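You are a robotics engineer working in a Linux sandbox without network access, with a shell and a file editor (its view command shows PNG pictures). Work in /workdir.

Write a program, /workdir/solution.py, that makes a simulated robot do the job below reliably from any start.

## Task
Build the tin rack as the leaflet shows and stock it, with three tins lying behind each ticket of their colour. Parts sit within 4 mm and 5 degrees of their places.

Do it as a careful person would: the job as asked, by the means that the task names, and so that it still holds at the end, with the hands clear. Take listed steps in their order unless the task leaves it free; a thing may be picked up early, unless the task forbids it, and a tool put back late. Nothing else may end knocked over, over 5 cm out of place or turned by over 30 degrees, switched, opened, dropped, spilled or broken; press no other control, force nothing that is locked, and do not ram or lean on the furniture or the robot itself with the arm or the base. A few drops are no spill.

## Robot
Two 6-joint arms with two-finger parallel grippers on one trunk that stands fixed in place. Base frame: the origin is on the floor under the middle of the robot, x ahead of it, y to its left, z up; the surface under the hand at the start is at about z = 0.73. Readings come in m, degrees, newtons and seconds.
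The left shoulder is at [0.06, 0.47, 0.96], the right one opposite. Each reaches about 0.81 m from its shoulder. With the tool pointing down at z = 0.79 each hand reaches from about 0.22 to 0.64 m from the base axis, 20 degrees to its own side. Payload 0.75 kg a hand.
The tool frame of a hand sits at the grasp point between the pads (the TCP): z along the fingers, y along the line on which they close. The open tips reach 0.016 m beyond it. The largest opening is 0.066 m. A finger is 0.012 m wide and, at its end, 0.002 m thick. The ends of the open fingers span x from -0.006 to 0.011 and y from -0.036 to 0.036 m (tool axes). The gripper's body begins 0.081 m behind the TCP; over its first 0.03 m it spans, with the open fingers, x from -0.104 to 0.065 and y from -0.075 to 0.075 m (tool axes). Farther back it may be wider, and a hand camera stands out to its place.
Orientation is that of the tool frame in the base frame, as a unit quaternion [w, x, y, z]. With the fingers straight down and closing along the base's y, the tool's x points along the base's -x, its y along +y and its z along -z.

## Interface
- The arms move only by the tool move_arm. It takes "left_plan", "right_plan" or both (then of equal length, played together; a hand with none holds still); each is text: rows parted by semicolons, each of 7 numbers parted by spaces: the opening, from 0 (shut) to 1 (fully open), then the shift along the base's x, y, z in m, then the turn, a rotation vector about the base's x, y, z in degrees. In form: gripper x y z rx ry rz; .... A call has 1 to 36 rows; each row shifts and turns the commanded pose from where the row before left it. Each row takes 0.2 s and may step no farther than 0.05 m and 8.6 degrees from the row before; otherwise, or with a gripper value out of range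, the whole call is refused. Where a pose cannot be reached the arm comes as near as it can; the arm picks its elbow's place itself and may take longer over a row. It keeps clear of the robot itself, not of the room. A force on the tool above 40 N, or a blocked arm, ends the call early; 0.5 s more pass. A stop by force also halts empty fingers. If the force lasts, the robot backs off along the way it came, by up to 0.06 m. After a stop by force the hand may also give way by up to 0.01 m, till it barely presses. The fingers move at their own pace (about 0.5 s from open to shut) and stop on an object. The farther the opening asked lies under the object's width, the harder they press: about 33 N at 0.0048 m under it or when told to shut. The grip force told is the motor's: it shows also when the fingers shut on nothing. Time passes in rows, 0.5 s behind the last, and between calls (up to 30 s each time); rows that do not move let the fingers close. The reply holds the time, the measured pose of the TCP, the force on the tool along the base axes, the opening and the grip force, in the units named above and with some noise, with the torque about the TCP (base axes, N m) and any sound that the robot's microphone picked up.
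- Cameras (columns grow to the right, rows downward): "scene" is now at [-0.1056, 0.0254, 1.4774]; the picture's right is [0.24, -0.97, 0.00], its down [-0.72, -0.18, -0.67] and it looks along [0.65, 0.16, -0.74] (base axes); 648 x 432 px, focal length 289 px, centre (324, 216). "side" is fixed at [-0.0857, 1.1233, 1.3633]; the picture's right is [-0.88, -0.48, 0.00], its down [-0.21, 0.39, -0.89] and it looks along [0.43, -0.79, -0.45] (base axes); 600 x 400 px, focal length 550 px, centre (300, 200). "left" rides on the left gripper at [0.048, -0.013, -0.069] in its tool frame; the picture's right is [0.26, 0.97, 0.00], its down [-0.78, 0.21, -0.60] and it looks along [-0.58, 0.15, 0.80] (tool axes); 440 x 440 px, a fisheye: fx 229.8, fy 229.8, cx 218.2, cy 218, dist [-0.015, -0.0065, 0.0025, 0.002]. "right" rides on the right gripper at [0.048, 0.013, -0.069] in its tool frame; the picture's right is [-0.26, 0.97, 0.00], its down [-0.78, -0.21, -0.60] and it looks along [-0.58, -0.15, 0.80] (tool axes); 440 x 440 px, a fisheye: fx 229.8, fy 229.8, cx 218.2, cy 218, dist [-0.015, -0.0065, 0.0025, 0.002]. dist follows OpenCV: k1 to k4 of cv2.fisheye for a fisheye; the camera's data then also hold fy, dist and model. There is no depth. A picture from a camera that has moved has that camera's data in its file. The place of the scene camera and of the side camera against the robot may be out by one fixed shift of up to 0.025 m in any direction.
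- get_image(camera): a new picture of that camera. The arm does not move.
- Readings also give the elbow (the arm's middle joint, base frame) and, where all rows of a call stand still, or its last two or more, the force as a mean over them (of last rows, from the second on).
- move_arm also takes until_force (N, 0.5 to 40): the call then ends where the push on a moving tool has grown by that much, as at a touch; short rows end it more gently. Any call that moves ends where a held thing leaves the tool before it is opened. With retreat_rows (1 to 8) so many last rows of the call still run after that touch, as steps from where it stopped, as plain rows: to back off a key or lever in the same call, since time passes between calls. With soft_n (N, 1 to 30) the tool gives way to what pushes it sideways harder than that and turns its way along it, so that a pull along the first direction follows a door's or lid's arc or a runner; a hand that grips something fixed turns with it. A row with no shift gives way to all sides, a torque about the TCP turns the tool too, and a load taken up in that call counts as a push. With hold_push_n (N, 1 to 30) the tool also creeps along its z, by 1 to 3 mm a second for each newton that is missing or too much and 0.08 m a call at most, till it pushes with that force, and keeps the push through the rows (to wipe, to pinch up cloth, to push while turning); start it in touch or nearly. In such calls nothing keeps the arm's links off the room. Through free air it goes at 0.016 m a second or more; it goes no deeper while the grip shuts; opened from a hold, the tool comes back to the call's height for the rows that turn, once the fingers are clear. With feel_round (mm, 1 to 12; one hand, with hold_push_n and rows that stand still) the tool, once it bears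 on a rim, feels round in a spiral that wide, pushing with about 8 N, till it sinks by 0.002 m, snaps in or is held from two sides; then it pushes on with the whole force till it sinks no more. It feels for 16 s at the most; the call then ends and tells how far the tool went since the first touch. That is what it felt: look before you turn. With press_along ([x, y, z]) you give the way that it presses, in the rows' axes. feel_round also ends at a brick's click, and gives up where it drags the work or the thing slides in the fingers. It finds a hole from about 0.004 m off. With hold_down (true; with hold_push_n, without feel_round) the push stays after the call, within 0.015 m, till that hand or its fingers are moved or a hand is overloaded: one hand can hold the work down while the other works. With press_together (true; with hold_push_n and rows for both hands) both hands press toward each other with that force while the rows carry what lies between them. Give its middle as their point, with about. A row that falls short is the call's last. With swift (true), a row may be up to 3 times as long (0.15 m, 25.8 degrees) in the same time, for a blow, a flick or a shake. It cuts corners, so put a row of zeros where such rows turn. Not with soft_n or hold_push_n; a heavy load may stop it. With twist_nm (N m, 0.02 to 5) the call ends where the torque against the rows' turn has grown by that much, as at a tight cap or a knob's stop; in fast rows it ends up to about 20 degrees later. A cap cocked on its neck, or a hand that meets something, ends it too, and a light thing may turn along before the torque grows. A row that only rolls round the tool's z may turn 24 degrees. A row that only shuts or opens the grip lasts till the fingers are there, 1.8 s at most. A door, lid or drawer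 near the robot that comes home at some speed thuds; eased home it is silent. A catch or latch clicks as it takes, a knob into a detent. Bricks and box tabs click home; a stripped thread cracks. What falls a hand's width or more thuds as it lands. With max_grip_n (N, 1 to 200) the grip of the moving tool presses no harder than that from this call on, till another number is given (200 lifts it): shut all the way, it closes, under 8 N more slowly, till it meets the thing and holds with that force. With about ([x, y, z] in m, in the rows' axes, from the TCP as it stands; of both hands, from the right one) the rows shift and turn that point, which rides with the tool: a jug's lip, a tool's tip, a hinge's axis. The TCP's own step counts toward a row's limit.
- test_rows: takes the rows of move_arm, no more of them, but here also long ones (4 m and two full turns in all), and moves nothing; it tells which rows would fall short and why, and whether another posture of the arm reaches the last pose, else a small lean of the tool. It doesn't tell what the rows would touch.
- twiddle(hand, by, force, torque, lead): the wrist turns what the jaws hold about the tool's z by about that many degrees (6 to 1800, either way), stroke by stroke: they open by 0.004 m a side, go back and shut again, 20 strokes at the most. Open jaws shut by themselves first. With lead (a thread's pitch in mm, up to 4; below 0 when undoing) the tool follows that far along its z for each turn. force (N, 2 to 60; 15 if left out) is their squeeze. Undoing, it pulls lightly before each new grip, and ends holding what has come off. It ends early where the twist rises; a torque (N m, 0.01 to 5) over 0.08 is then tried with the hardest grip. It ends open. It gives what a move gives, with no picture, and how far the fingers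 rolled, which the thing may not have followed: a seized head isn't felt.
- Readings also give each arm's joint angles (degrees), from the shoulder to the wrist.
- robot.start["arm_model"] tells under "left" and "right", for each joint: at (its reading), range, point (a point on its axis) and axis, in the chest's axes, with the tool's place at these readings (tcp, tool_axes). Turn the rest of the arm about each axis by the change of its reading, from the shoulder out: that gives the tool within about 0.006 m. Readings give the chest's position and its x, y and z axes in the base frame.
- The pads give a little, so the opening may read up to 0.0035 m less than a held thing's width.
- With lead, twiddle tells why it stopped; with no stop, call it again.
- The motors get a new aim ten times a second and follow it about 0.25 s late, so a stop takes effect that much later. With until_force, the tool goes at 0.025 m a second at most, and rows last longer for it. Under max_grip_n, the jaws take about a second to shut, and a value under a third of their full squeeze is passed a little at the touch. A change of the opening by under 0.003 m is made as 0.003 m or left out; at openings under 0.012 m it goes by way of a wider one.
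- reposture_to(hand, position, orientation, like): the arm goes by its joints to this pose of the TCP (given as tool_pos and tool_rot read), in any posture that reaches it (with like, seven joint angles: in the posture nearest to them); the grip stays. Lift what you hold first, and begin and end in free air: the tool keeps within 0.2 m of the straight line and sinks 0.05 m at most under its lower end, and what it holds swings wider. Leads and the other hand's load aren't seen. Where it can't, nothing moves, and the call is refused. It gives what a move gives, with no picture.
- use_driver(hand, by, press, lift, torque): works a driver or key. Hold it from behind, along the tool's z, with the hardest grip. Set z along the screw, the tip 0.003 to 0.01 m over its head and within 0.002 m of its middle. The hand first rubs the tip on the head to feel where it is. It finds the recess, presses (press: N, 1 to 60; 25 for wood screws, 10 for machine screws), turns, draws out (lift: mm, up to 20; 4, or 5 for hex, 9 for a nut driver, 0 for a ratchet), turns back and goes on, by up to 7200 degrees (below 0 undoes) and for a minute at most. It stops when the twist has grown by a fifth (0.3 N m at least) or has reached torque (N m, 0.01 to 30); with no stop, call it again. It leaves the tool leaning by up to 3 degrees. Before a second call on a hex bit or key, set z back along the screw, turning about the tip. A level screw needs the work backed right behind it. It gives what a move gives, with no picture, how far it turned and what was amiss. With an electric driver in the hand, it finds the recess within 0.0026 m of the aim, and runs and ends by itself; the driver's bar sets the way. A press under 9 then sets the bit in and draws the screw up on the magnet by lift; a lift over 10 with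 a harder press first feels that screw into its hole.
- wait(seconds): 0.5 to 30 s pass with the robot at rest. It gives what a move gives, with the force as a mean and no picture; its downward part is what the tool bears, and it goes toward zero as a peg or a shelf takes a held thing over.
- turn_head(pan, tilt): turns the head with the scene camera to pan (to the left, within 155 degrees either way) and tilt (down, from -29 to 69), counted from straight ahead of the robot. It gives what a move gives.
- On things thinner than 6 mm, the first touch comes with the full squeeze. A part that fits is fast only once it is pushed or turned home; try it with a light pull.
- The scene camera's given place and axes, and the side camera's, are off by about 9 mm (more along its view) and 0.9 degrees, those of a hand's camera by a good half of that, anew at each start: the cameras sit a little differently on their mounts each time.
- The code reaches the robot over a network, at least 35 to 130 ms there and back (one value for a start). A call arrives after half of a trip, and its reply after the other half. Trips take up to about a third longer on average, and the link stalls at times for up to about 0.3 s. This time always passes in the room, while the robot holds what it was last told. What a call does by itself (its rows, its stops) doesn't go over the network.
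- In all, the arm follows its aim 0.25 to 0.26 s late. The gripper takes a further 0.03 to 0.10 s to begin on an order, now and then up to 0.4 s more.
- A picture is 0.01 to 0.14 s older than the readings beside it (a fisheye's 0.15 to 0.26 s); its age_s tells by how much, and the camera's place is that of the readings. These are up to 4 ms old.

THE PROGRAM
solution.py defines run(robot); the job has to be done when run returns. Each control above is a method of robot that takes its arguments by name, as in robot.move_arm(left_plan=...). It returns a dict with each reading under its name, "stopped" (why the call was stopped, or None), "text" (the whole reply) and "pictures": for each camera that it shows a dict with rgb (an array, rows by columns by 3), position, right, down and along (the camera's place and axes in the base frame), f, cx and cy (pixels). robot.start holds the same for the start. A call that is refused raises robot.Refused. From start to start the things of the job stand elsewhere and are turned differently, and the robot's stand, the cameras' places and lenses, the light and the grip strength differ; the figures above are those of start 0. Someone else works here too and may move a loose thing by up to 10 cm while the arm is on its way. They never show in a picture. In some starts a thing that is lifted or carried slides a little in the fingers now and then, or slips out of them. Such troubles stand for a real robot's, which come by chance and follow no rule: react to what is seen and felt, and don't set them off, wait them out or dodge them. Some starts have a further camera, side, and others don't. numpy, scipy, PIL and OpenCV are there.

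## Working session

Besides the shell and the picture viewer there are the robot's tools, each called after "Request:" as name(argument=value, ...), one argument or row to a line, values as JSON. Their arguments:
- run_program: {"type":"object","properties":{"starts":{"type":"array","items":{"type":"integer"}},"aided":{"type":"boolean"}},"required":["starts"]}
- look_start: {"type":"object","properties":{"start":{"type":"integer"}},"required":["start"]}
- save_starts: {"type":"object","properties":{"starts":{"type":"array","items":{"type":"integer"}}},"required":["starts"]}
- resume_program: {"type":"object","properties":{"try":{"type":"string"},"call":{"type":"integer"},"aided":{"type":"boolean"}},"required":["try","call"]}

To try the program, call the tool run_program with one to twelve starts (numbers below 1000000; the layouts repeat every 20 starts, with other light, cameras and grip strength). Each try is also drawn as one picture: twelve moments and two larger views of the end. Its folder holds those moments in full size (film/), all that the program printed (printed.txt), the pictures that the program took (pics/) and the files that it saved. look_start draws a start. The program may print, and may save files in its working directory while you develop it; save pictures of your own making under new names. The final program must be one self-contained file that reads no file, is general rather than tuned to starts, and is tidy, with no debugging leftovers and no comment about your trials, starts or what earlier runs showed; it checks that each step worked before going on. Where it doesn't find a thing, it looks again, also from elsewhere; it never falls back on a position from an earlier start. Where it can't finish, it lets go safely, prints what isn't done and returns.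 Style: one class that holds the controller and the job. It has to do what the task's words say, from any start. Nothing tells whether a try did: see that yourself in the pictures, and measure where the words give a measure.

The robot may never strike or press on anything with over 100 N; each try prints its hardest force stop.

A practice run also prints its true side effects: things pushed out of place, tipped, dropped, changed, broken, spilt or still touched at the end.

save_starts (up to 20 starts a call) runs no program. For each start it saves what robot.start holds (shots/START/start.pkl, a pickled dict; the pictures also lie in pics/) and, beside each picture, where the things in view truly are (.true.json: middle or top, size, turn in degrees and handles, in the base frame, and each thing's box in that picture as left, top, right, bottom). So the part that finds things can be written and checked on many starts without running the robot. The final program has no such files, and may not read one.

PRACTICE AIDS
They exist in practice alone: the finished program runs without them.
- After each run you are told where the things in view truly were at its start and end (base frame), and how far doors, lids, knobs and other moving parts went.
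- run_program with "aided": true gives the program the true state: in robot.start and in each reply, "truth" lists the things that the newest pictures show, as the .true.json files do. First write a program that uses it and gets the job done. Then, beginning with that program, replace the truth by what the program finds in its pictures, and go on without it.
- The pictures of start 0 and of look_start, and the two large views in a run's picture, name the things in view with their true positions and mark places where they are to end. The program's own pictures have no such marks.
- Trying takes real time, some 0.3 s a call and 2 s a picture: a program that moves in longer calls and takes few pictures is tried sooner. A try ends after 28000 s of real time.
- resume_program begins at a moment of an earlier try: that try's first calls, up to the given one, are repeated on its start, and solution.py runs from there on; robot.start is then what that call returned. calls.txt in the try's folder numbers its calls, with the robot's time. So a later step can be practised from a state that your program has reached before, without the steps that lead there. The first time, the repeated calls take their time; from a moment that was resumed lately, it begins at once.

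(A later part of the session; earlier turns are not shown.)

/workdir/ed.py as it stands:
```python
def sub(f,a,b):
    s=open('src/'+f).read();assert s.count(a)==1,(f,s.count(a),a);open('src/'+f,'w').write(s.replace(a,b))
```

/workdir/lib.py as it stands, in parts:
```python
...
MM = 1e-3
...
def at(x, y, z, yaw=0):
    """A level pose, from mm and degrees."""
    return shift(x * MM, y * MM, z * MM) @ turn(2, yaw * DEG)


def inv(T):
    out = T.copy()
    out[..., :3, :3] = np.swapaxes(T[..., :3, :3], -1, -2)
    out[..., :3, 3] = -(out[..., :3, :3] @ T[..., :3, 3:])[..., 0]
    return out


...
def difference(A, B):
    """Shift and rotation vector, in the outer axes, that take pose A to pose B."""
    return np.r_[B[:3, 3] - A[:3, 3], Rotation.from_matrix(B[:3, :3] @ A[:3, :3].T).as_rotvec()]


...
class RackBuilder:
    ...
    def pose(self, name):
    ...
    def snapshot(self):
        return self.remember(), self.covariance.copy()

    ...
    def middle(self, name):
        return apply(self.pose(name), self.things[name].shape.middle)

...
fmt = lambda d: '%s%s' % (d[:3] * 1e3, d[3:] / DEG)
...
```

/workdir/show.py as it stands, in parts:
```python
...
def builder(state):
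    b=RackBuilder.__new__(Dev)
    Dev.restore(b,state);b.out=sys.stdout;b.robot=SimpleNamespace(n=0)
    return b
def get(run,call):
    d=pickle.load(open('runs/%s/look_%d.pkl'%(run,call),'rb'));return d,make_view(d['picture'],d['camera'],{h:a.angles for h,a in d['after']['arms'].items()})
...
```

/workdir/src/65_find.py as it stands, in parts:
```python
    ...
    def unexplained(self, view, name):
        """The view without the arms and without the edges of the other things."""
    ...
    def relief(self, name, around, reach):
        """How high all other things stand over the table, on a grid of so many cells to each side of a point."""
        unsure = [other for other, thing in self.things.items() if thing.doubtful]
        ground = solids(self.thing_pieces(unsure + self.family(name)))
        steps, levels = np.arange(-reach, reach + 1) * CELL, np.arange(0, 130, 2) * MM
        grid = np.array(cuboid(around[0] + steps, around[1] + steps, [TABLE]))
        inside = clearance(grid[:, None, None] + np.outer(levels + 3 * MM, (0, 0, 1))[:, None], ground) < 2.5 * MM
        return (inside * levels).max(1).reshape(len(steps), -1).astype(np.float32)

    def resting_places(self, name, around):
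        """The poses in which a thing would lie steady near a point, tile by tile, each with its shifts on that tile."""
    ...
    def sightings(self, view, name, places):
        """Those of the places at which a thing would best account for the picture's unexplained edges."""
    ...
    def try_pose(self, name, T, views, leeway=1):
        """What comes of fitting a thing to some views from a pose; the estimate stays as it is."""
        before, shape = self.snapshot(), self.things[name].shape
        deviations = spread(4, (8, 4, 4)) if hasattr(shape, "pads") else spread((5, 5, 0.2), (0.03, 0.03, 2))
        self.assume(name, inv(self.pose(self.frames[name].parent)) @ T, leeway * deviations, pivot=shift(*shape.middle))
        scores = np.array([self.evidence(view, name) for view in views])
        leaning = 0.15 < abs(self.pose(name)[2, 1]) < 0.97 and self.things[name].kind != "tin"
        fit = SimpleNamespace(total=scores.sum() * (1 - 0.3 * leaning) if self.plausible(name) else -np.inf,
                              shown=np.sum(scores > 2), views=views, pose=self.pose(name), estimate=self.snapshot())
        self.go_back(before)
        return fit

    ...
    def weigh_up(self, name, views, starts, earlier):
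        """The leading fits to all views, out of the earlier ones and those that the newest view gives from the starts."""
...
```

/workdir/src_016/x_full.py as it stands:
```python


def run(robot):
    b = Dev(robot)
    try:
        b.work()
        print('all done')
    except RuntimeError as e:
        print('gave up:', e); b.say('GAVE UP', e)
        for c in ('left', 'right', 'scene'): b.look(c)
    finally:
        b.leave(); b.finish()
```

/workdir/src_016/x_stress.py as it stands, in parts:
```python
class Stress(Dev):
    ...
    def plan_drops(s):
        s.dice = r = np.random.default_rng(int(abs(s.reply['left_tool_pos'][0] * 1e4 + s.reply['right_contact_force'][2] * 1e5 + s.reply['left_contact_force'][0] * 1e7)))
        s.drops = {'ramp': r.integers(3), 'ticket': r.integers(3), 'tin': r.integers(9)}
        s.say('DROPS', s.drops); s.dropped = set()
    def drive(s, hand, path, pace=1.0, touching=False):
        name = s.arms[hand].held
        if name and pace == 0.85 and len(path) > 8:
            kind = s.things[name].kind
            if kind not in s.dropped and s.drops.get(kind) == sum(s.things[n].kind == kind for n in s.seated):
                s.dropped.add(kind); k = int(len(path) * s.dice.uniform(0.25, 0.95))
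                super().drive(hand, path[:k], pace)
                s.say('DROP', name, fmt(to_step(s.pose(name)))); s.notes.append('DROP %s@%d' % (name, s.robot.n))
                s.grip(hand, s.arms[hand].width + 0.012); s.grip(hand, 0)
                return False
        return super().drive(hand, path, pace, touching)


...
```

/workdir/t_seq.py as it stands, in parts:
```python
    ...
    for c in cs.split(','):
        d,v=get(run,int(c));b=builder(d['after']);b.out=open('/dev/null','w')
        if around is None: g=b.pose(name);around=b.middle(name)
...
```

View /workdir/v/s.png

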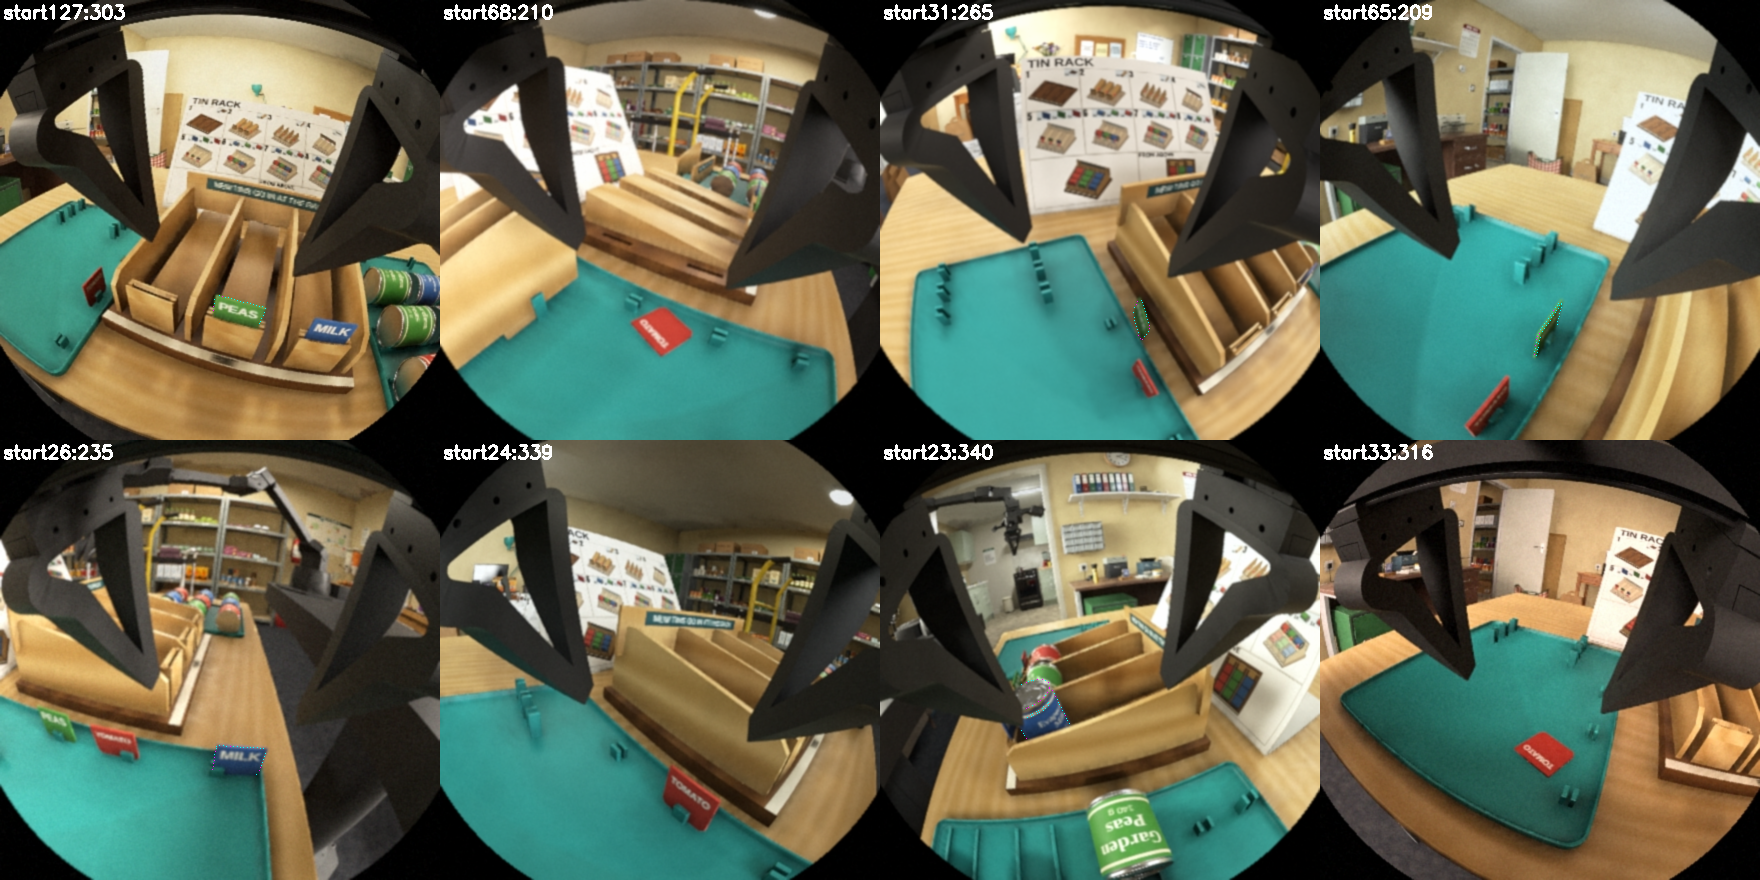

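```bash
cd /workdir; cat > e.py <<'EOF'
from ed import sub
sub('65_find.py','np.outer(levels + 3 * MM, (0, 0, 1))','np.outer(levels + MM, (0, 0, 1))')
EOF
python e.py; ./build.sh src/x_full.py;  export OMP_NUM_THREADS=1 OPENBLAS_NUM_THREADS=1
cat > t_fam.py <<'EOF'
"""t_fam.py RUN:name:calls : a tray or the base, as if it had been moved"""
from show import *
import time
rng=np.random.default_rng(0)
for a in sys.argv[1:]:
    run,name,cs=a.split(':');name=name.replace('_',' ');views,fits=[],[];move=at(*rng.uniform(-70,70,2),0,rng.uniform(-12,12))
    for c in cs.split(','):
        d,v=get(run,int(c));b=builder(d['after']);b.out=open('/dev/null','w');true=b.pose(name);b.frames[name].local=b.frames[name].local@move
        b.things[name].doubtful=True;v=b.unexplained(v,name);views.append(v);t=time.time()
        best,*others=fits=b.weigh_up(name,views,[b.pose(name)]+b.sightings(v,name,b.resting_places(name,b.middle(name))),fits)
        print(run,name,c,'%.0fs'%(time.time()-t),' '.join('%.0f/%d'%(f.total,f.shown) for f in fits),lib.fmt(difference(true,best.pose)),flush=True)
EOF
grep -E "look (left|right)" runs/014_start61/dev.txt | head -10 | cut -c1-22 | paste -s
(python t_seq.py s1 015_start68:ticket_6:206,208,210 33:ticket_6:314,316 25:ticket_6:263,265,267 20:ticket_5:233,235 28:ticket_6:279,281 ) > o1.txt 2>&1 & python t_fam.py 014_start61:base:5,7 014_start61:parts_tray:11,13 014_start61:tins_tray:21,23 > o2.txt 2>&1; wait; cat o1.txt o2.txt | sed -E 's/ +/ /g' | cut -c1-150;  grep -h FOUND runs/016_start{33,25,20,28}/dev.txt | grep ticket | sed -E 's/ +/ /g; s/moved.* at//'
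```

```text
[5 16] look left 0.7s 	[7 21] look left 0.3s 	[9 27] look left 0.3s 	[11 30] look left 0.3s	[13 34] look left 0.3s	[15 39] look right 0.5	[17 43] look right 0.3	[19 49] look right 0.3	[21 53] look right 0.2	[23 56] look right 0.4
start68 ticket 6 206 1s 3s 11/1 0/0 0/0 -1/0 [421.47 222.4 733.81][ 26.08 111.4 115.06] 
start68 ticket 6 208 2s 4s 18/2 0/0 -9/0 -21/0 [420.89 222.29 734.48][ 25.47 112.17 114.86] OK
start33 ticket 6 314 1s 3s 11/1 -1/0 -7/0 -8/0 [364.83 251.78 735.06][-76.59 -52.89 53.2 ] 
start33 ticket 6 316 1s 4s 26/2 -3/0 -7/0 -8/0 [364.75 251.54 734.75][-76.2 -51.6 54.68] OK
start25 ticket 6 263 2s 3s 14/1 -0/0 -1/0 -2/0 [359.53 209.54 742.01][-79.08 -76.45 65.1 ] 
start25 ticket 6 265 2s 5s 17/2 -1/1 -8/0 -8/0 [361.32 210.27 739.87][-75.65 -68.85 71.08] OK
start20 ticket 5 233 2s 3s 15/1 2/1 2/1 -4/0 [324.84 152.91 727.53][-89.26 3.3 -5.78] 
start20 ticket 5 235 2s 5s 30/2 2/1 -4/1 -7/0 [326.39 153.99 728.47][-89.35 4.38 -5.24] OK
start28 ticket 6 279 2s 3s 14/1 -2/0 -4/0 -6/0 [299.13 106.2 730.02][74.08 62.91 61.72] 
start28 ticket 6 281 2s 5s 27/2 -4/1 -4/0 -4/0 [300.02 105.83 729.43][73.23 63.11 63.38] OK
Traceback (most recent call last):
 File "/workdir/t_fam.py", line 10, in <module>
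 best,*others=fits=b.weigh_up(name,views,[b.pose(name)]+b.sightings(v,name,b.resting_places(name,b.middle(name))),fits)
 ~~~~~~~~~~~^^^^^^^^^^^^^^^^^^^^^^^^^^^^^^^^^^^^^^^^^^^^^^
 File "/workdir/lib.py", line 1508, in sightings
 for T, shifts in places:
 ^^^^^^
 File "/workdir/lib.py", line 1494, in resting_places
 heights = np.array([[(windows[tuple(cell[depth > 0].T)] + depth[depth > 0, None, None]).max(0).ravel()
 ~~~~~~~~~~~~~~~~~~~~~~~~~~~~~~~~~~~~~~~~~~~~~~~~~~~~~~~~~~~~~~~~~~~~~~^^^
ValueError: zero-size array to reduction operation maximum which has no identity
[316 833] FOUND ticket 6  [366. 251.5 733.7][-75.2 -53.5 54.3]
[353 963] FOUND ticket 6  [394.6 116.1 758. ][ 2.9 9.1 117.3]
[271 584] FOUND ticket 6  [358.9 209.6 743.7][-78.7 -66.7 75.4]
[235 504] FOUND ticket 5  [324.6 153.7 730.3][-88.9 4.6 -4.4]
[281 655] FOUND ticket 6  [299.4 106.1 730.5][73.5 63.2 62.3]
```

```bash
cd /workdir; cat > e.py <<'EOF'
from ed import sub
sub('65_find.py','''            heights = np.array([[(windows[tuple(cell[depth > 0].T)] + depth[depth > 0, None, None]).max(0).ravel()
                                 for cell, depth in zip(*row)] for row in zip(cells, depths)])
''','''            heights = np.array([[(windows[tuple(cell[low].T)] + depth[low, None, None]).max(0).ravel()
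                                 for cell, depth, low in zip(*row)] for row in zip(cells, depths, depths > -MM)])
''')
sub('x_stress.py',"""s.drops = {'ramp': r.integers(3), 'ticket': r.integers(3), 'tin': r.integers(9)}""","""s.drops = {('ramp', r.integers(3)), ('tin', r.integers(4)), ('tin', 4 + r.integers(5))}""")
sub('x_stress.py',"""            if kind not in s.dropped and s.drops.get(kind) == sum(s.things[n].kind == kind for n in s.seated):
                s.dropped.add(kind); k""","""            key = (kind, sum(s.things[n].kind == kind for n in s.seated))
            if key in s.drops:
                s.drops.remove(key); k""")
EOF
python e.py; ./build.sh src/x_full.py;  export OMP_NUM_THREADS=1 OPENBLAS_NUM_THREADS=1
python t_fam.py 014_start61:base:5,7 014_start61:tins_tray:21,23 > o1.txt 2>&1 & python t_fam.py 014_start61:parts_tray:11,13 014_start64:parts_tray:11,13  > o2.txt 2>&1; wait; cat o1.txt o2.txt | sed -E 's/ +/ /g' | cut -c1-150
```

```text
014_start61 base 5 8s 158/1 158/1 157/1 85/1 [ 0.78 15.02 3.9 ][ 0. -0. 0.98]
014_start61 base 7 10s 337/2 336/2 103/2 [2.07 5.88 0.02][ 0. -0. 0.13]
014_start61 tins tray 21 12s 224/1 81/1 -244/0 -263/0 [ 0.49 -1.39 -0.03][ 0. 0. -0.26]
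014_start61 tins tray 23 17s 414/2 77/1 -315/0 -332/0 [ 1.18 1.34 -0.06][0. 0. 0.24]
014_start61 parts tray 11 11s 126/1 125/1 122/1 66/1 [ 1.23 -0.39 -0.12][-0. -0. 0.19]
014_start61 parts tray 13 14s 293/2 12/1 2/1 [ 0.18 0.38 -0.1 ][ 0. -0. 0.04]
014_start64 parts tray 11 11s 158/1 42/1 -107/0 -143/0 [-0.13 0.81 -0.13][0. 0. 0.06]
014_start64 parts tray 13 14s 341/2 39/2 -28/1 -272/0 [-0.23 0.5 -0.11][ 0. 0. -0.05]
```

```bash
cd /workdir; cat > e.py <<'EOF'
from ed import sub
sub('65_find.py','''        before, shape = self.snapshot(), self.things[name].shape
        deviations =''','''        before, shape, camera = self.snapshot(), self.things[name].shape, self.pose(views[0].camera)
        deviations =''')
sub('65_find.py','''                              shown=np.sum(scores > 2), views=views, pose=self.pose(name), estimate=self.snapshot())''',
'''                              pose=camera @ inv(self.pose(views[0].camera)) @ self.pose(name),
                              shown=np.sum(scores > 2), views=views, estimate=self.snapshot())''')
EOF
python e.py; ./build.sh src/x_stress.py;  export OMP_NUM_THREADS=1 OPENBLAS_NUM_THREADS=1
python t_fam.py 014_start61:base:5,7 014_start61:base:17,19 > o1.txt 2>&1 & python t_seq.py s1 015_start68:ticket_6:206,208,210 33:tin_16:453,455 23:tin_17:338,340 > o2.txt 2>&1; wait; cat o1.txt o2.txt | sed -E 's/ +/ /g' | cut -c1-150
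```

```text
014_start61 base 5 8s 158/1 88/1 62/1 -88/0 [-0. -0. 0.05][ 0.02 0.06 -0.01]
014_start61 base 7 11s 337/2 162/2 103/2 -84/0 [ 0.23 -0.02 0.04][0.01 0.05 0.08]
014_start61 base 17 9s 145/1 18/1 -33/0 -78/0 [-0.04 -0.04 -0. ][-0.02 0.03 0.03]
014_start61 base 19 11s 317/2 192/2 99/2 34/2 [-0.04 0.01 0.04][0.01 0.01 0. ]
start68 ticket 6 206 2s 4s 10/1 0/0 -1/0 -2/0 [419.84 223.33 736.19][ 30.09 113.29 109.56] 
start68 ticket 6 208 3s 5s 19/2 0/0 -2/0 -17/0 [420.59 222.41 734.88][ 24.92 112.76 113.11] OK
start33 tin 16 453 4s 4s 23/1 15/1 11/1 7/1 [470.16 -61.83 812.34][ 88. 11.2 -133.18] 
start33 tin 16 455 4s 6s 37/2 8/1 8/1 -15/0 [470.98 -61.9 811.64][ 79.98 28.74 -123.53] OK
start23 tin 17 338 4s 4s 8/1 8/1 1/0 -1/0 [413.3 -26.32 810.15][-108.2 8.66 -134.19] 
start23 tin 17 340 4s 5s 15/2 12/1 7/1 2/1 [415.85 -18.6 794.89][ -91.41 -29.77 -107.16] 
```

Request:
run_program(
  starts=[208,209,210,211,212,213,214,215,216,217,218,219],
)

```text
start 208: the program ran to its end; ended at 687 s after 303 calls; force stops 0; side effects: tr tomato1 on the floor; picture: runs/017_start208/film.png
truly, at the start (base frame, m): tin rack base middle [0.489, 0.031, 0.738], turned -89.0 degrees; ramp middle [0.31, 0.367, 0.763], turned 180.0 degrees; tomato ticket middle [0.388, 0.227, 0.752], turned 0.0 degrees; small tomato puree tin middle [0.388, -0.271, 0.761], turned -88.0 degrees; small tomato puree tin middle [0.3, -0.184, 0.761], turned -88.0 degrees; small tomato puree tin middle [0.475, -0.357, 0.761], turned -88.0 degrees; ramp middle [0.388, 0.367, 0.763], turned 180.0 degrees; peas ticket middle [0.466, 0.227, 0.752], turned 0.0 degrees; small garden pea tin middle [0.308, -0.364, 0.761], turned -88.0 degrees; small garden pea tin middle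 [0.468, -0.177, 0.761], turned -88.0 degrees; small garden pea tin middle [0.384, -0.181, 0.761], turned -88.0 degrees; ramp middle [0.466, 0.367, 0.763], turned 180.0 degrees; milk ticket middle [0.31, 0.227, 0.752], turned 0.0 degrees; small milk tin middle [0.472, -0.267, 0.761], turned -88.0 degrees; small milk tin middle [0.391, -0.361, 0.761], turned -88.0 degrees; small milk tin middle [0.304, -0.274, 0.761], turned -88.0 degrees
truly, at the end (base frame, m): tin rack base middle [0.489, 0.032, 0.738], turned -89.0 degrees; ramp middle [0.493, -0.049, 0.763], turned -89.0 degrees; tomato ticket middle [0.388, 0.111, 0.796], turned -89.0 degrees; small tomato puree tin middle [0.388, -0.271, 0.761], turned -88.0 degrees; small tomato puree tin middle [0.52, -0.142, 0.027], turned -75.0 degrees; small tomato puree tin middle [0.475, -0.357, 0.761], turned -88.0 degrees; ramp middle [0.489, 0.113, 0.763], turned -89.0 degrees; peas ticket middle [0.39, 0.031, 0.796], turned -89.0 degrees; small garden pea tin middle [0.307, -0.364, 0.761], turned -88.0 degrees; small garden pea tin middle [0.468, -0.177, 0.761], turned -88.0 degrees; small garden pea tin middle [0.385, -0.181, 0.761], turned -88.0 degrees; ramp middle [0.491, 0.032, 0.763], turned -89.0 degrees; milk ticket middle [0.391, -0.05, 0.796], turned -89.0 degrees; small milk tin middle [0.472, -0.267, 0.761], turned -88.0 degrees; small milk tin middle [0.391, -0.361, 0.761], turned -88.0 degrees; small milk tin middle [0.304, -0.274, 0.761], turned -88.0 degrees
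gave up: something lies on the tin
cpu 189 pics 107 DROP ramp 3@30 slip ramp 3@32 search ramp 3@37 search tin 18@113 DROP tin 12@291 slip tin 12@293 search tin 12@299

start 209: the program ran to its end; ended at 953 s after 388 calls; force stops 0; side effects: none; picture: runs/017_start209/film.png
truly, at the start (base frame, m): tin rack base middle [0.525, 0.09, 0.738], turned -90.0 degrees; ramp middle [0.36, 0.417, 0.763], turned 180.0 degrees; tomato ticket middle [0.438, 0.277, 0.752], turned 0.0 degrees; small tomato puree tin middle [0.429, -0.213, 0.761], turned -94.0 degrees; small tomato puree tin middle [0.35, -0.118, 0.761], turned -94.0 degrees; small tomato puree tin middle [0.507, -0.309, 0.761], turned -94.0 degrees; ramp middle [0.438, 0.417, 0.763], turned 180.0 degrees; peas ticket middle [0.516, 0.277, 0.752], turned 0.0 degrees; small garden pea tin middle [0.339, -0.298, 0.761], turned -94.0 degrees; small garden pea tin middle [0.518, -0.129, 0.761], turned -94.0 degrees; small garden pea tin middle [0.434, -0.124, 0.761], turned -94.0 degrees; ramp middle [0.516, 0.417, 0.763], turned 180.0 degrees; milk ticket middle [0.36, 0.277, 0.752], turned 0.0 degrees; small milk tin middle [0.512, -0.219, 0.761], turned -94.0 degrees; small milk tin middle [0.423, -0.303, 0.761], turned -94.0 degrees; small milk tin middle [0.345, -0.208, 0.761], turned -94.0 degrees
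truly, at the end (base frame, m): tin rack base middle [0.523, 0.092, 0.738], turned -90.0 degrees; ramp middle [0.526, 0.011, 0.763], turned -90.0 degrees; tomato ticket middle [0.423, 0.172, 0.796], turned -89.0 degrees; small tomato puree tin middle [0.397, -0.171, 0.766], turned -25.0 degrees; small tomato puree tin middle [0.456, 0.171, 0.784], turned -90.0 degrees; small tomato puree tin middle [0.507, -0.309, 0.761], turned -94.0 degrees; ramp middle [0.525, 0.173, 0.763], turned -90.0 degrees; peas ticket middle [0.424, 0.091, 0.796], turned -89.0 degrees; small garden pea tin middle [0.457, 0.09, 0.784], turned -90.0 degrees; small garden pea tin middle [0.518, -0.129, 0.761], turned -94.0 degrees; small garden pea tin middle [0.436, -0.112, 0.761], turned -94.0 degrees; ramp middle [0.525, 0.092, 0.763], turned -90.0 degrees; milk ticket middle [0.425, 0.01, 0.796], turned -90.0 degrees; small milk tin middle [0.512, -0.219, 0.761], turned -94.0 degrees; small milk tin middle [0.457, 0.011, 0.784], turned -90.0 degrees; small milk tin middle [0.343, -0.223, 0.761], turned -95.0 degrees
gave up: something lies on the tin
cpu 330 pics 142 DROP ramp 2@50 slip ramp 2@52 search ramp 2@57 search header 21@198 DROP tin 16@363 slip tin 16@365 search tin 16@383

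start 210: the program ran to its end; ended at 1065 s after 487 calls; force stops 0; side effects: none; picture: runs/017_start210/film.png
truly, at the start (base frame, m): tin rack base middle [0.448, 0.032, 0.738], turned -96.0 degrees; ramp middle [0.31, 0.367, 0.763], turned 180.0 degrees; tomato ticket middle [0.388, 0.227, 0.752], turned 0.0 degrees; small tomato puree tin middle [0.377, -0.277, 0.761], turned -90.0 degrees; small tomato puree tin middle [0.293, -0.187, 0.761], turned -90.0 degrees; small tomato puree tin middle [0.461, -0.367, 0.761], turned -90.0 degrees; ramp middle [0.388, 0.367, 0.763], turned 180.0 degrees; peas ticket middle [0.466, 0.227, 0.752], turned 0.0 degrees; small garden pea tin middle [0.293, -0.367, 0.761], turned -90.0 degrees; small garden pea tin middle [0.461, -0.187, 0.761], turned -90.0 degrees; small garden pea tin middle [0.377, -0.187, 0.761], turned -90.0 degrees; ramp middle [0.466, 0.367, 0.763], turned 180.0 degrees; milk ticket middle [0.31, 0.227, 0.752], turned 0.0 degrees; small milk tin middle [0.461, -0.277, 0.761], turned -90.0 degrees; small milk tin middle [0.377, -0.367, 0.761], turned -90.0 degrees; small milk tin middle [0.293, -0.277, 0.761], turned -90.0 degrees
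truly, at the end (base frame, m): tin rack base middle [0.448, 0.032, 0.738], turned -96.0 degrees; ramp middle [0.441, -0.048, 0.763], turned -96.0 degrees; tomato ticket middle [0.357, 0.123, 0.796], turned 84.0 degrees; small tomato puree tin middle [0.442, 0.112, 0.793], turned -96.0 degrees; small tomato puree tin middle [0.495, 0.11, 0.803], turned -96.0 degrees; small tomato puree tin middle [0.39, 0.122, 0.784], turned -96.0 degrees; ramp middle [0.458, 0.113, 0.763], turned -96.0 degrees; peas ticket middle [0.349, 0.042, 0.796], turned -96.0 degrees; small garden pea tin middle [0.487, 0.027, 0.803], turned -96.0 degrees; small garden pea tin middle [0.434, 0.031, 0.793], turned -96.0 degrees; small garden pea tin middle [0.382, 0.041, 0.784], turned -96.0 degrees; ramp middle [0.45, 0.032, 0.763], turned -96.0 degrees; milk ticket middle [0.34, -0.037, 0.796], turned -96.0 degrees; small milk tin middle [0.426, -0.046, 0.793], turned -96.0 degrees; small milk tin middle [0.373, -0.04, 0.784], turned -96.0 degrees; small milk tin middle [0.478, -0.053, 0.803], turned 84.0 degrees
all done
cpu 286 pics 173 DROP ramp 3@30 slip ramp 3@32 search ramp 3@37 search ticket 6@243 DROP tin 15@290 slip tin 15@292 search tin 15@297 DROP tin 13@450 slip tin 13@452 search tin 13@457

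start 211: the program ran to its end; ended at 1234 s after 562 calls; force stops 0; side effects: none; picture: runs/017_start211/film.png
truly, at the start (base frame, m): tin rack base middle [0.512, 0.143, 0.738], turned -90.0 degrees; ramp middle [0.36, 0.467, 0.763], turned 180.0 degrees; tomato ticket middle [0.438, 0.327, 0.752], turned 0.0 degrees; small tomato puree tin middle [0.427, -0.172, 0.761], turned -92.0 degrees; small tomato puree tin middle [0.347, -0.079, 0.761], turned -92.0 degrees; small tomato puree tin middle [0.508, -0.265, 0.761], turned -92.0 degrees; ramp middle [0.438, 0.467, 0.763], turned 180.0 degrees; peas ticket middle [0.516, 0.327, 0.752], turned 0.0 degrees; small garden pea tin middle [0.34, -0.259, 0.761], turned -92.0 degrees; small garden pea tin middle [0.514, -0.085, 0.761], turned -92.0 degrees; small garden pea tin middle [0.431, -0.082, 0.761], turned -92.0 degrees; ramp middle [0.516, 0.467, 0.763], turned 180.0 degrees; milk ticket middle [0.36, 0.327, 0.752], turned 0.0 degrees; small milk tin middle [0.511, -0.175, 0.761], turned -92.0 degrees; small milk tin middle [0.424, -0.262, 0.761], turned -92.0 degrees; small milk tin middle [0.343, -0.169, 0.761], turned -92.0 degrees
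truly, at the end (base frame, m): tin rack base middle [0.511, 0.144, 0.738], turned -89.0 degrees; ramp middle [0.513, 0.144, 0.763], turned -90.0 degrees; tomato ticket middle [0.411, 0.224, 0.796], turned -90.0 degrees; small tomato puree tin middle [0.497, 0.225, 0.793], turned -90.0 degrees; small tomato puree tin middle [0.444, 0.227, 0.784], turned -90.0 degrees; small tomato puree tin middle [0.55, 0.225, 0.803], turned -90.0 degrees; ramp middle [0.513, 0.225, 0.763], turned -90.0 degrees; peas ticket middle [0.412, 0.143, 0.796], turned -90.0 degrees; small garden pea tin middle [0.497, 0.144, 0.793], turned -90.0 degrees; small garden pea tin middle [0.55, 0.145, 0.803], turned -90.0 degrees; small garden pea tin middle [0.445, 0.145, 0.784], turned -90.0 degrees; ramp middle [0.514, 0.063, 0.763], turned -89.0 degrees; milk ticket middle [0.412, 0.063, 0.796], turned -89.0 degrees; small milk tin middle [0.551, 0.064, 0.803], turned -89.0 degrees; small milk tin middle [0.445, 0.062, 0.784], turned -89.0 degrees; small milk tin middle [0.498, 0.064, 0.793], turned -89.0 degrees
all done
cpu 335 pics 194 DROP ramp 3@30 slip ramp 3@32 search ramp 3@39 DROP tin 17@353 slip tin 17@355 search tin 17@360 DROP tin 20@467 slip tin 20@469 search tin 20@475

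start 212: the program ran to its end; ended at 1009 s after 423 calls; force stops 0; side effects: tr peas0 on the floor; picture: runs/017_start212/film.png
truly, at the start (base frame, m): tin rack base middle [0.514, 0.147, 0.738], turned -88.0 degrees; ramp middle [0.36, 0.467, 0.763], turned 180.0 degrees; tomato ticket middle [0.438, 0.327, 0.752], turned 0.0 degrees; small tomato puree tin middle [0.435, -0.167, 0.761], turned -87.0 degrees; small tomato puree tin middle [0.347, -0.081, 0.761], turned -87.0 degrees; small tomato puree tin middle [0.524, -0.253, 0.761], turned -87.0 degrees; ramp middle [0.438, 0.467, 0.763], turned 180.0 degrees; peas ticket middle [0.516, 0.327, 0.752], turned 0.0 degrees; small garden pea tin middle [0.356, -0.261, 0.761], turned -87.0 degrees; small garden pea tin middle [0.515, -0.073, 0.761], turned -87.0 degrees; small garden pea tin middle [0.431, -0.077, 0.761], turned -87.0 degrees; ramp middle [0.516, 0.467, 0.763], turned 180.0 degrees; milk ticket middle [0.36, 0.327, 0.752], turned 0.0 degrees; small milk tin middle [0.519, -0.163, 0.761], turned -87.0 degrees; small milk tin middle [0.44, -0.257, 0.761], turned -87.0 degrees; small milk tin middle [0.352, -0.171, 0.761], turned -87.0 degrees
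truly, at the end (base frame, m): tin rack base middle [0.514, 0.147, 0.738], turned -88.0 degrees; ramp middle [0.514, 0.229, 0.763], turned -88.0 degrees; tomato ticket middle [0.413, 0.226, 0.796], turned -88.0 degrees; small tomato puree tin middle [0.499, 0.228, 0.793], turned -88.0 degrees; small tomato puree tin middle [0.446, 0.228, 0.784], turned -88.0 degrees; small tomato puree tin middle [0.524, -0.253, 0.761], turned -87.0 degrees; ramp middle [0.516, 0.147, 0.763], turned -89.0 degrees; peas ticket middle [0.415, 0.145, 0.796], turned -88.0 degrees; small garden pea tin middle [0.329, -0.109, 0.027], turned 168.0 degrees; small garden pea tin middle [0.515, -0.073, 0.761], turned -87.0 degrees; small garden pea tin middle [0.448, 0.146, 0.784], turned -89.0 degrees; ramp middle [0.519, 0.067, 0.763], turned -88.0 degrees; milk ticket middle [0.418, 0.064, 0.796], turned -88.0 degrees; small milk tin middle [0.519, -0.163, 0.761], turned -87.0 degrees; small milk tin middle [0.451, 0.063, 0.784], turned -88.0 degrees; small milk tin middle [0.353, -0.172, 0.761], turned -87.0 degrees
gave up: something lies on the tin
cpu 329 pics 154 DROP ramp 3@30 slip ramp 3@32 search ramp 3@37 DROP tin 16@343 slip tin 16@345 search tin 16@350 DROP tin 14@377 slip tin 14@379 search tin 14@418

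start 213: the program ran to its end; ended at 1300 s after 557 calls; force stops 0; side effects: none; picture: runs/017_start213/film.png
truly, at the start (base frame, m): tin rack base middle [0.477, 0.014, 0.738], turned -92.0 degrees; ramp middle [0.31, 0.367, 0.763], turned 180.0 degrees; tomato ticket middle [0.388, 0.227, 0.752], turned 0.0 degrees; small tomato puree tin middle [0.387, -0.295, 0.761], turned -91.0 degrees; small tomato puree tin middle [0.305, -0.203, 0.761], turned -91.0 degrees; small tomato puree tin middle [0.469, -0.387, 0.761], turned -91.0 degrees; ramp middle [0.388, 0.367, 0.763], turned 180.0 degrees; peas ticket middle [0.466, 0.227, 0.752], turned 0.0 degrees; small garden pea tin middle [0.301, -0.383, 0.761], turned -91.0 degrees; small garden pea tin middle [0.473, -0.207, 0.761], turned -91.0 degrees; small garden pea tin middle [0.389, -0.205, 0.761], turned -91.0 degrees; ramp middle [0.466, 0.367, 0.763], turned 180.0 degrees; milk ticket middle [0.31, 0.227, 0.752], turned 0.0 degrees; small milk tin middle [0.471, -0.297, 0.761], turned -91.0 degrees; small milk tin middle [0.385, -0.385, 0.761], turned -91.0 degrees; small milk tin middle [0.303, -0.293, 0.761], turned -91.0 degrees
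truly, at the end (base frame, m): tin rack base middle [0.475, 0.013, 0.738], turned -92.0 degrees; ramp middle [0.481, 0.094, 0.763], turned -92.0 degrees; tomato ticket middle [0.38, 0.098, 0.796], turned 88.0 degrees; small tomato puree tin middle [0.465, 0.094, 0.793], turned -92.0 degrees; small tomato puree tin middle [0.518, 0.091, 0.803], turned -92.0 degrees; small tomato puree tin middle [0.412, 0.097, 0.784], turned -92.0 degrees; ramp middle [0.474, -0.068, 0.763], turned -92.0 degrees; peas ticket middle [0.376, 0.017, 0.796], turned -92.0 degrees; small garden pea tin middle [0.515, 0.012, 0.803], turned 88.0 degrees; small garden pea tin middle [0.462, 0.014, 0.793], turned -92.0 degrees; small garden pea tin middle [0.409, 0.015, 0.784], turned -92.0 degrees; ramp middle [0.478, 0.013, 0.763], turned -92.0 degrees; milk ticket middle [0.373, -0.064, 0.796], turned -92.0 degrees; small milk tin middle [0.459, -0.068, 0.793], turned -92.0 degrees; small milk tin middle [0.406, -0.065, 0.784], turned -92.0 degrees; small milk tin middle [0.512, -0.069, 0.803], turned -92.0 degrees
all done
cpu 512 pics 195 DROP ramp 2@63 slip ramp 2@65 search ramp 2@70 search ramp 2@81 search ramp 4@126 search ticket 6@290 DROP tin 20@318 slip tin 20@320 search tin 20@325 DROP tin 14@490 slip tin 14@492 search tin 14@497

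start 214: the program ran to its end; ended at 1297 s after 593 calls; force stops 0; side effects: none; picture: runs/017_start214/film.png
truly, at the start (base frame, m): tin rack base middle [0.483, 0.04, 0.738], turned -86.0 degrees; ramp middle [0.31, 0.367, 0.763], turned 180.0 degrees; tomato ticket middle [0.388, 0.227, 0.752], turned 0.0 degrees; small tomato puree tin middle [0.387, -0.271, 0.761], turned -88.0 degrees; small tomato puree tin middle [0.299, -0.185, 0.761], turned -88.0 degrees; small tomato puree tin middle [0.474, -0.358, 0.761], turned -88.0 degrees; ramp middle [0.388, 0.367, 0.763], turned 180.0 degrees; peas ticket middle [0.466, 0.227, 0.752], turned 0.0 degrees; small garden pea tin middle [0.306, -0.365, 0.761], turned -88.0 degrees; small garden pea tin middle [0.467, -0.178, 0.761], turned -88.0 degrees; small garden pea tin middle [0.383, -0.181, 0.761], turned -88.0 degrees; ramp middle [0.466, 0.367, 0.763], turned 180.0 degrees; milk ticket middle [0.31, 0.227, 0.752], turned 0.0 degrees; small milk tin middle [0.471, -0.268, 0.761], turned -88.0 degrees; small milk tin middle [0.39, -0.361, 0.761], turned -88.0 degrees; small milk tin middle [0.303, -0.275, 0.761], turned -88.0 degrees
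truly, at the end (base frame, m): tin rack base middle [0.483, 0.041, 0.738], turned -85.0 degrees; ramp middle [0.479, 0.122, 0.763], turned -86.0 degrees; tomato ticket middle [0.378, 0.114, 0.796], turned -86.0 degrees; small tomato puree tin middle [0.463, 0.12, 0.793], turned -86.0 degrees; small tomato puree tin middle [0.41, 0.117, 0.784], turned -86.0 degrees; small tomato puree tin middle [0.516, 0.123, 0.803], turned -86.0 degrees; ramp middle [0.492, -0.04, 0.763], turned -86.0 degrees; peas ticket middle [0.384, 0.034, 0.796], turned 95.0 degrees; small garden pea tin middle [0.469, 0.04, 0.793], turned -86.0 degrees; small garden pea tin middle [0.523, 0.041, 0.803], turned -86.0 degrees; small garden pea tin middle [0.416, 0.037, 0.784], turned -86.0 degrees; ramp middle [0.485, 0.041, 0.763], turned -86.0 degrees; milk ticket middle [0.391, -0.048, 0.796], turned -86.0 degrees; small milk tin middle [0.476, -0.041, 0.793], turned -86.0 degrees; small milk tin middle [0.423, -0.044, 0.784], turned -86.0 degrees; small milk tin middle [0.529, -0.035, 0.803], turned -86.0 degrees
gave up: something lies on the ticket
cpu 333 pics 212 DROP ramp 4@81 slip ramp 4@83 search ramp 4@88 slide ramp 4@99 search ticket 5@269 DROP tin 15@346 slip tin 15@348 search tin 15@353 DROP tin 13@516 slip tin 13@518 search tin 13@523 search ticket 7@557

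start 215: the program ran to its end; ended at 618 s after 103 calls; force stops 0; side effects: tr ramp1 on the floor; picture: runs/017_start215/film.png
truly, at the start (base frame, m): tin rack base middle [0.526, 0.031, 0.738], turned -91.0 degrees; ramp middle [0.36, 0.367, 0.763], turned 180.0 degrees; tomato ticket middle [0.438, 0.227, 0.752], turned 0.0 degrees; small tomato puree tin middle [0.429, -0.271, 0.761], turned -92.0 degrees; small tomato puree tin middle [0.349, -0.177, 0.761], turned -92.0 degrees; small tomato puree tin middle [0.509, -0.364, 0.761], turned -92.0 degrees; ramp middle [0.438, 0.367, 0.763], turned 180.0 degrees; peas ticket middle [0.516, 0.227, 0.752], turned 0.0 degrees; small garden pea tin middle [0.342, -0.357, 0.761], turned -92.0 degrees; small garden pea tin middle [0.517, -0.184, 0.761], turned -92.0 degrees; small garden pea tin middle [0.433, -0.181, 0.761], turned -92.0 degrees; ramp middle [0.516, 0.367, 0.763], turned 180.0 degrees; milk ticket middle [0.36, 0.227, 0.752], turned 0.0 degrees; small milk tin middle [0.513, -0.274, 0.761], turned -92.0 degrees; small milk tin middle [0.425, -0.361, 0.761], turned -92.0 degrees; small milk tin middle [0.345, -0.267, 0.761], turned -92.0 degrees
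truly, at the end (base frame, m): tin rack base middle [0.51, 0.038, 0.738], turned -95.0 degrees; ramp middle [0.52, 0.118, 0.763], turned -95.0 degrees; tomato ticket middle [0.436, 0.226, 0.752], turned 0.0 degrees; small tomato puree tin middle [0.429, -0.271, 0.761], turned -92.0 degrees; small tomato puree tin middle [0.349, -0.177, 0.761], turned -92.0 degrees; small tomato puree tin middle [0.509, -0.364, 0.761], turned -92.0 degrees; ramp middle [0.425, 0.348, 0.029], turned 109.0 degrees; peas ticket middle [0.515, 0.227, 0.752], turned 0.0 degrees; small garden pea tin middle [0.342, -0.357, 0.761], turned -92.0 degrees; small garden pea tin middle [0.517, -0.184, 0.761], turned -92.0 degrees; small garden pea tin middle [0.433, -0.181, 0.761], turned -92.0 degrees; ramp middle [0.52, 0.367, 0.763], turned -177.0 degrees; milk ticket middle [0.355, 0.225, 0.752], turned 0.0 degrees; small milk tin middle [0.513, -0.274, 0.761], turned -92.0 degrees; small milk tin middle [0.425, -0.361, 0.761], turned -92.0 degrees; small milk tin middle [0.345, -0.267, 0.761], turned -92.0 degrees
gave up: something lies on the ramp
cpu 660 pics 41 slide base@39 DROP ramp 3@69 slip ramp 3@71 search ramp 3@99

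start 216: the program ran to its end; ended at 1370 s after 595 calls; force stops 0; side effects: none; picture: runs/017_start216/film.png
truly, at the start (base frame, m): tin rack base middle [0.537, 0.101, 0.738], turned -90.0 degrees; ramp middle [0.36, 0.417, 0.763], turned 180.0 degrees; tomato ticket middle [0.438, 0.277, 0.752], turned 0.0 degrees; small tomato puree tin middle [0.444, -0.215, 0.761], turned -90.0 degrees; small tomato puree tin middle [0.36, -0.125, 0.761], turned -90.0 degrees; small tomato puree tin middle [0.528, -0.305, 0.761], turned -90.0 degrees; ramp middle [0.438, 0.417, 0.763], turned 180.0 degrees; peas ticket middle [0.516, 0.277, 0.752], turned 0.0 degrees; small garden pea tin middle [0.36, -0.305, 0.761], turned -90.0 degrees; small garden pea tin middle [0.528, -0.125, 0.761], turned -90.0 degrees; small garden pea tin middle [0.444, -0.125, 0.761], turned -90.0 degrees; ramp middle [0.516, 0.417, 0.763], turned 180.0 degrees; milk ticket middle [0.36, 0.277, 0.752], turned 0.0 degrees; small milk tin middle [0.528, -0.215, 0.761], turned -90.0 degrees; small milk tin middle [0.444, -0.305, 0.761], turned -90.0 degrees; small milk tin middle [0.36, -0.215, 0.761], turned -90.0 degrees
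truly, at the end (base frame, m): tin rack base middle [0.506, 0.106, 0.738], turned -86.0 degrees; ramp middle [0.514, 0.025, 0.763], turned -86.0 degrees; tomato ticket middle [0.4, 0.179, 0.796], turned -85.0 degrees; small tomato puree tin middle [0.486, 0.185, 0.793], turned 94.0 degrees; small tomato puree tin middle [0.433, 0.18, 0.784], turned -86.0 degrees; small tomato puree tin middle [0.539, 0.19, 0.803], turned -86.0 degrees; ramp middle [0.501, 0.187, 0.763], turned -86.0 degrees; peas ticket middle [0.407, 0.097, 0.796], turned -86.0 degrees; small garden pea tin middle [0.439, 0.101, 0.784], turned -86.0 degrees; small garden pea tin middle [0.545, 0.109, 0.803], turned -86.0 degrees; small garden pea tin middle [0.492, 0.103, 0.793], turned -86.0 degrees; ramp middle [0.508, 0.105, 0.763], turned -86.0 degrees; milk ticket middle [0.412, 0.018, 0.796], turned -86.0 degrees; small milk tin middle [0.551, 0.028, 0.803], turned -86.0 degrees; small milk tin middle [0.499, 0.022, 0.793], turned -86.0 degrees; small milk tin middle [0.446, 0.019, 0.784], turned -86.0 degrees
all done
cpu 298 pics 204 slide base@39 DROP ramp 3@67 slip ramp 3@69 search ramp 3@74 DROP tin 16@395 slip tin 16@397 search tin 16@403 DROP tin 19@540 slip tin 19@542 search tin 19@548 search tin 19@556 search tin 19@564

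start 217: the program ran to its end; ended at 1208 s after 494 calls; force stops 0; side effects: tr tomato2 is still touched; picture: runs/017_start217/film.png
truly, at the start (base frame, m): tin rack base middle [0.488, 0.032, 0.738], turned -90.0 degrees; ramp middle [0.31, 0.367, 0.763], turned 180.0 degrees; tomato ticket middle [0.388, 0.227, 0.752], turned 0.0 degrees; small tomato puree tin middle [0.385, -0.288, 0.761], turned -91.0 degrees; small tomato puree tin middle [0.302, -0.196, 0.761], turned -91.0 degrees; small tomato puree tin middle [0.467, -0.379, 0.761], turned -91.0 degrees; ramp middle [0.388, 0.367, 0.763], turned 180.0 degrees; peas ticket middle [0.466, 0.227, 0.752], turned 0.0 degrees; small garden pea tin middle [0.299, -0.376, 0.761], turned -91.0 degrees; small garden pea tin middle [0.47, -0.199, 0.761], turned -91.0 degrees; small garden pea tin middle [0.386, -0.198, 0.761], turned -91.0 degrees; ramp middle [0.466, 0.367, 0.763], turned 180.0 degrees; milk ticket middle [0.31, 0.227, 0.752], turned 0.0 degrees; small milk tin middle [0.469, -0.289, 0.761], turned -91.0 degrees; small milk tin middle [0.383, -0.378, 0.761], turned -91.0 degrees; small milk tin middle [0.301, -0.286, 0.761], turned -91.0 degrees
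truly, at the end (base frame, m): tin rack base middle [0.488, 0.032, 0.738], turned -90.0 degrees; ramp middle [0.49, -0.048, 0.763], turned -90.0 degrees; tomato ticket middle [0.389, 0.114, 0.796], turned -90.0 degrees; small tomato puree tin middle [0.474, 0.114, 0.793], turned -90.0 degrees; small tomato puree tin middle [0.421, 0.114, 0.784], turned -90.0 degrees; small tomato puree tin middle [0.101, -0.049, 0.167], turned -122.0 degrees; ramp middle [0.49, 0.114, 0.763], turned -90.0 degrees; peas ticket middle [0.389, 0.033, 0.796], turned -90.0 degrees; small garden pea tin middle [0.299, -0.376, 0.761], turned -91.0 degrees; small garden pea tin middle [0.474, 0.032, 0.793], turned -90.0 degrees; small garden pea tin middle [0.421, 0.031, 0.784], turned -90.0 degrees; ramp middle [0.49, 0.032, 0.763], turned -90.0 degrees; milk ticket middle [0.389, -0.049, 0.796], turned -90.0 degrees; small milk tin middle [0.475, -0.049, 0.793], turned -90.0 degrees; small milk tin middle [0.422, -0.049, 0.784], turned -90.0 degrees; small milk tin middle [0.301, -0.286, 0.761], turned -91.0 degrees
gave up: the tin is not to be found
cpu 407 pics 182 DROP ramp 3@31 slip ramp 3@33 search ramp 3@38 DROP tin 12@284 slip tin 12@286 search tin 12@292 DROP tin 20@425 slip tin 20@427 search tin 20@489 FAILED

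start 218: the program ran to its end; ended at 1388 s after 560 calls; force stops 0; side effects: none; picture: runs/017_start218/film.png
truly, at the start (base frame, m): tin rack base middle [0.435, 0.039, 0.738], turned -91.0 degrees; ramp middle [0.31, 0.367, 0.763], turned 180.0 degrees; tomato ticket middle [0.388, 0.227, 0.752], turned 0.0 degrees; small tomato puree tin middle [0.393, -0.28, 0.761], turned -90.0 degrees; small tomato puree tin middle [0.309, -0.189, 0.761], turned -90.0 degrees; small tomato puree tin middle [0.476, -0.37, 0.761], turned -90.0 degrees; ramp middle [0.388, 0.367, 0.763], turned 180.0 degrees; peas ticket middle [0.466, 0.227, 0.752], turned 0.0 degrees; small garden pea tin middle [0.308, -0.369, 0.761], turned -90.0 degrees; small garden pea tin middle [0.477, -0.191, 0.761], turned -90.0 degrees; small garden pea tin middle [0.393, -0.19, 0.761], turned -90.0 degrees; ramp middle [0.466, 0.367, 0.763], turned 180.0 degrees; milk ticket middle [0.31, 0.227, 0.752], turned 0.0 degrees; small milk tin middle [0.477, -0.28, 0.761], turned -90.0 degrees; small milk tin middle [0.392, -0.37, 0.761], turned -90.0 degrees; small milk tin middle [0.309, -0.279, 0.761], turned -90.0 degrees
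truly, at the end (base frame, m): tin rack base middle [0.434, 0.04, 0.738], turned -91.0 degrees; ramp middle [0.435, -0.04, 0.763], turned -91.0 degrees; tomato ticket middle [0.336, 0.123, 0.796], turned -91.0 degrees; small tomato puree tin middle [0.475, 0.12, 0.803], turned -91.0 degrees; small tomato puree tin middle [0.422, 0.122, 0.793], turned -91.0 degrees; small tomato puree tin middle [0.369, 0.124, 0.784], turned -91.0 degrees; ramp middle [0.438, 0.121, 0.763], turned -91.0 degrees; peas ticket middle [0.334, 0.042, 0.796], turned -91.0 degrees; small garden pea tin middle [0.474, 0.036, 0.803], turned -91.0 degrees; small garden pea tin middle [0.421, 0.042, 0.793], turned -91.0 degrees; small garden pea tin middle [0.367, 0.041, 0.784], turned 89.0 degrees; ramp middle [0.436, 0.04, 0.763], turned -91.0 degrees; milk ticket middle [0.334, -0.039, 0.796], turned -91.0 degrees; small milk tin middle [0.472, -0.041, 0.803], turned -91.0 degrees; small milk tin middle [0.42, -0.039, 0.793], turned -91.0 degrees; small milk tin middle [0.367, -0.04, 0.784], turned -91.0 degrees
all done
cpu 453 pics 194 DROP ramp 2@51 slip ramp 2@53 search ramp 2@58 slip divider 22@104 search divider 22@109 slip divider 10@177 search divider 10@182 DROP tin 15@309 slip tin 15@311 search tin 15@317 DROP tin 18@404 slip tin 18@406 search tin 18@412 search tin 14@496 search tin 20@550

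start 219: the program ran to its end; ended at 986 s after 375 calls; force stops 0; side effects: none; picture: runs/017_start219/film.png
truly, at the start (base frame, m): tin rack base middle [0.447, 0.04, 0.738], turned -92.0 degrees; ramp middle [0.31, 0.367, 0.763], turned 180.0 degrees; tomato ticket middle [0.388, 0.227, 0.752], turned 0.0 degrees; small tomato puree tin middle [0.379, -0.265, 0.761], turned -92.0 degrees; small tomato puree tin middle [0.299, -0.172, 0.761], turned -92.0 degrees; small tomato puree tin middle [0.459, -0.359, 0.761], turned -92.0 degrees; ramp middle [0.388, 0.367, 0.763], turned 180.0 degrees; peas ticket middle [0.466, 0.227, 0.752], turned 0.0 degrees; small garden pea tin middle [0.291, -0.352, 0.761], turned -92.0 degrees; small garden pea tin middle [0.467, -0.179, 0.761], turned -92.0 degrees; small garden pea tin middle [0.383, -0.176, 0.761], turned -92.0 degrees; ramp middle [0.466, 0.367, 0.763], turned 180.0 degrees; milk ticket middle [0.31, 0.227, 0.752], turned 0.0 degrees; small milk tin middle [0.463, -0.269, 0.761], turned -92.0 degrees; small milk tin middle [0.375, -0.355, 0.761], turned -92.0 degrees; small milk tin middle [0.295, -0.262, 0.761], turned -92.0 degrees
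truly, at the end (base frame, m): tin rack base middle [0.447, 0.04, 0.738], turned -92.0 degrees; ramp middle [0.447, -0.041, 0.763], turned -92.0 degrees; tomato ticket middle [0.35, 0.124, 0.796], turned -91.0 degrees; small tomato puree tin middle [0.379, -0.265, 0.761], turned -92.0 degrees; small tomato puree tin middle [0.299, -0.172, 0.761], turned -92.0 degrees; small tomato puree tin middle [0.383, 0.122, 0.784], turned -92.0 degrees; ramp middle [0.452, 0.121, 0.763], turned -92.0 degrees; peas ticket middle [0.347, 0.043, 0.796], turned -92.0 degrees; small garden pea tin middle [0.291, -0.352, 0.761], turned -92.0 degrees; small garden pea tin middle [0.467, -0.179, 0.761], turned -92.0 degrees; small garden pea tin middle [0.38, 0.043, 0.784], turned -92.0 degrees; ramp middle [0.449, 0.04, 0.763], turned -92.0 degrees; milk ticket middle [0.346, -0.038, 0.796], turned -92.0 degrees; small milk tin middle [0.463, -0.269, 0.761], turned -92.0 degrees; small milk tin middle [0.375, -0.355, 0.761], turned -92.0 degrees; small milk tin middle [0.379, -0.033, 0.792], turned 178.0 degrees
gave up: the tin is not to be found
cpu 372 pics 143 DROP ramp 4@72 slip ramp 4@74 search ramp 4@79 DROP tin 13@306 slip tin 13@308 search tin 13@370 FAILED
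```

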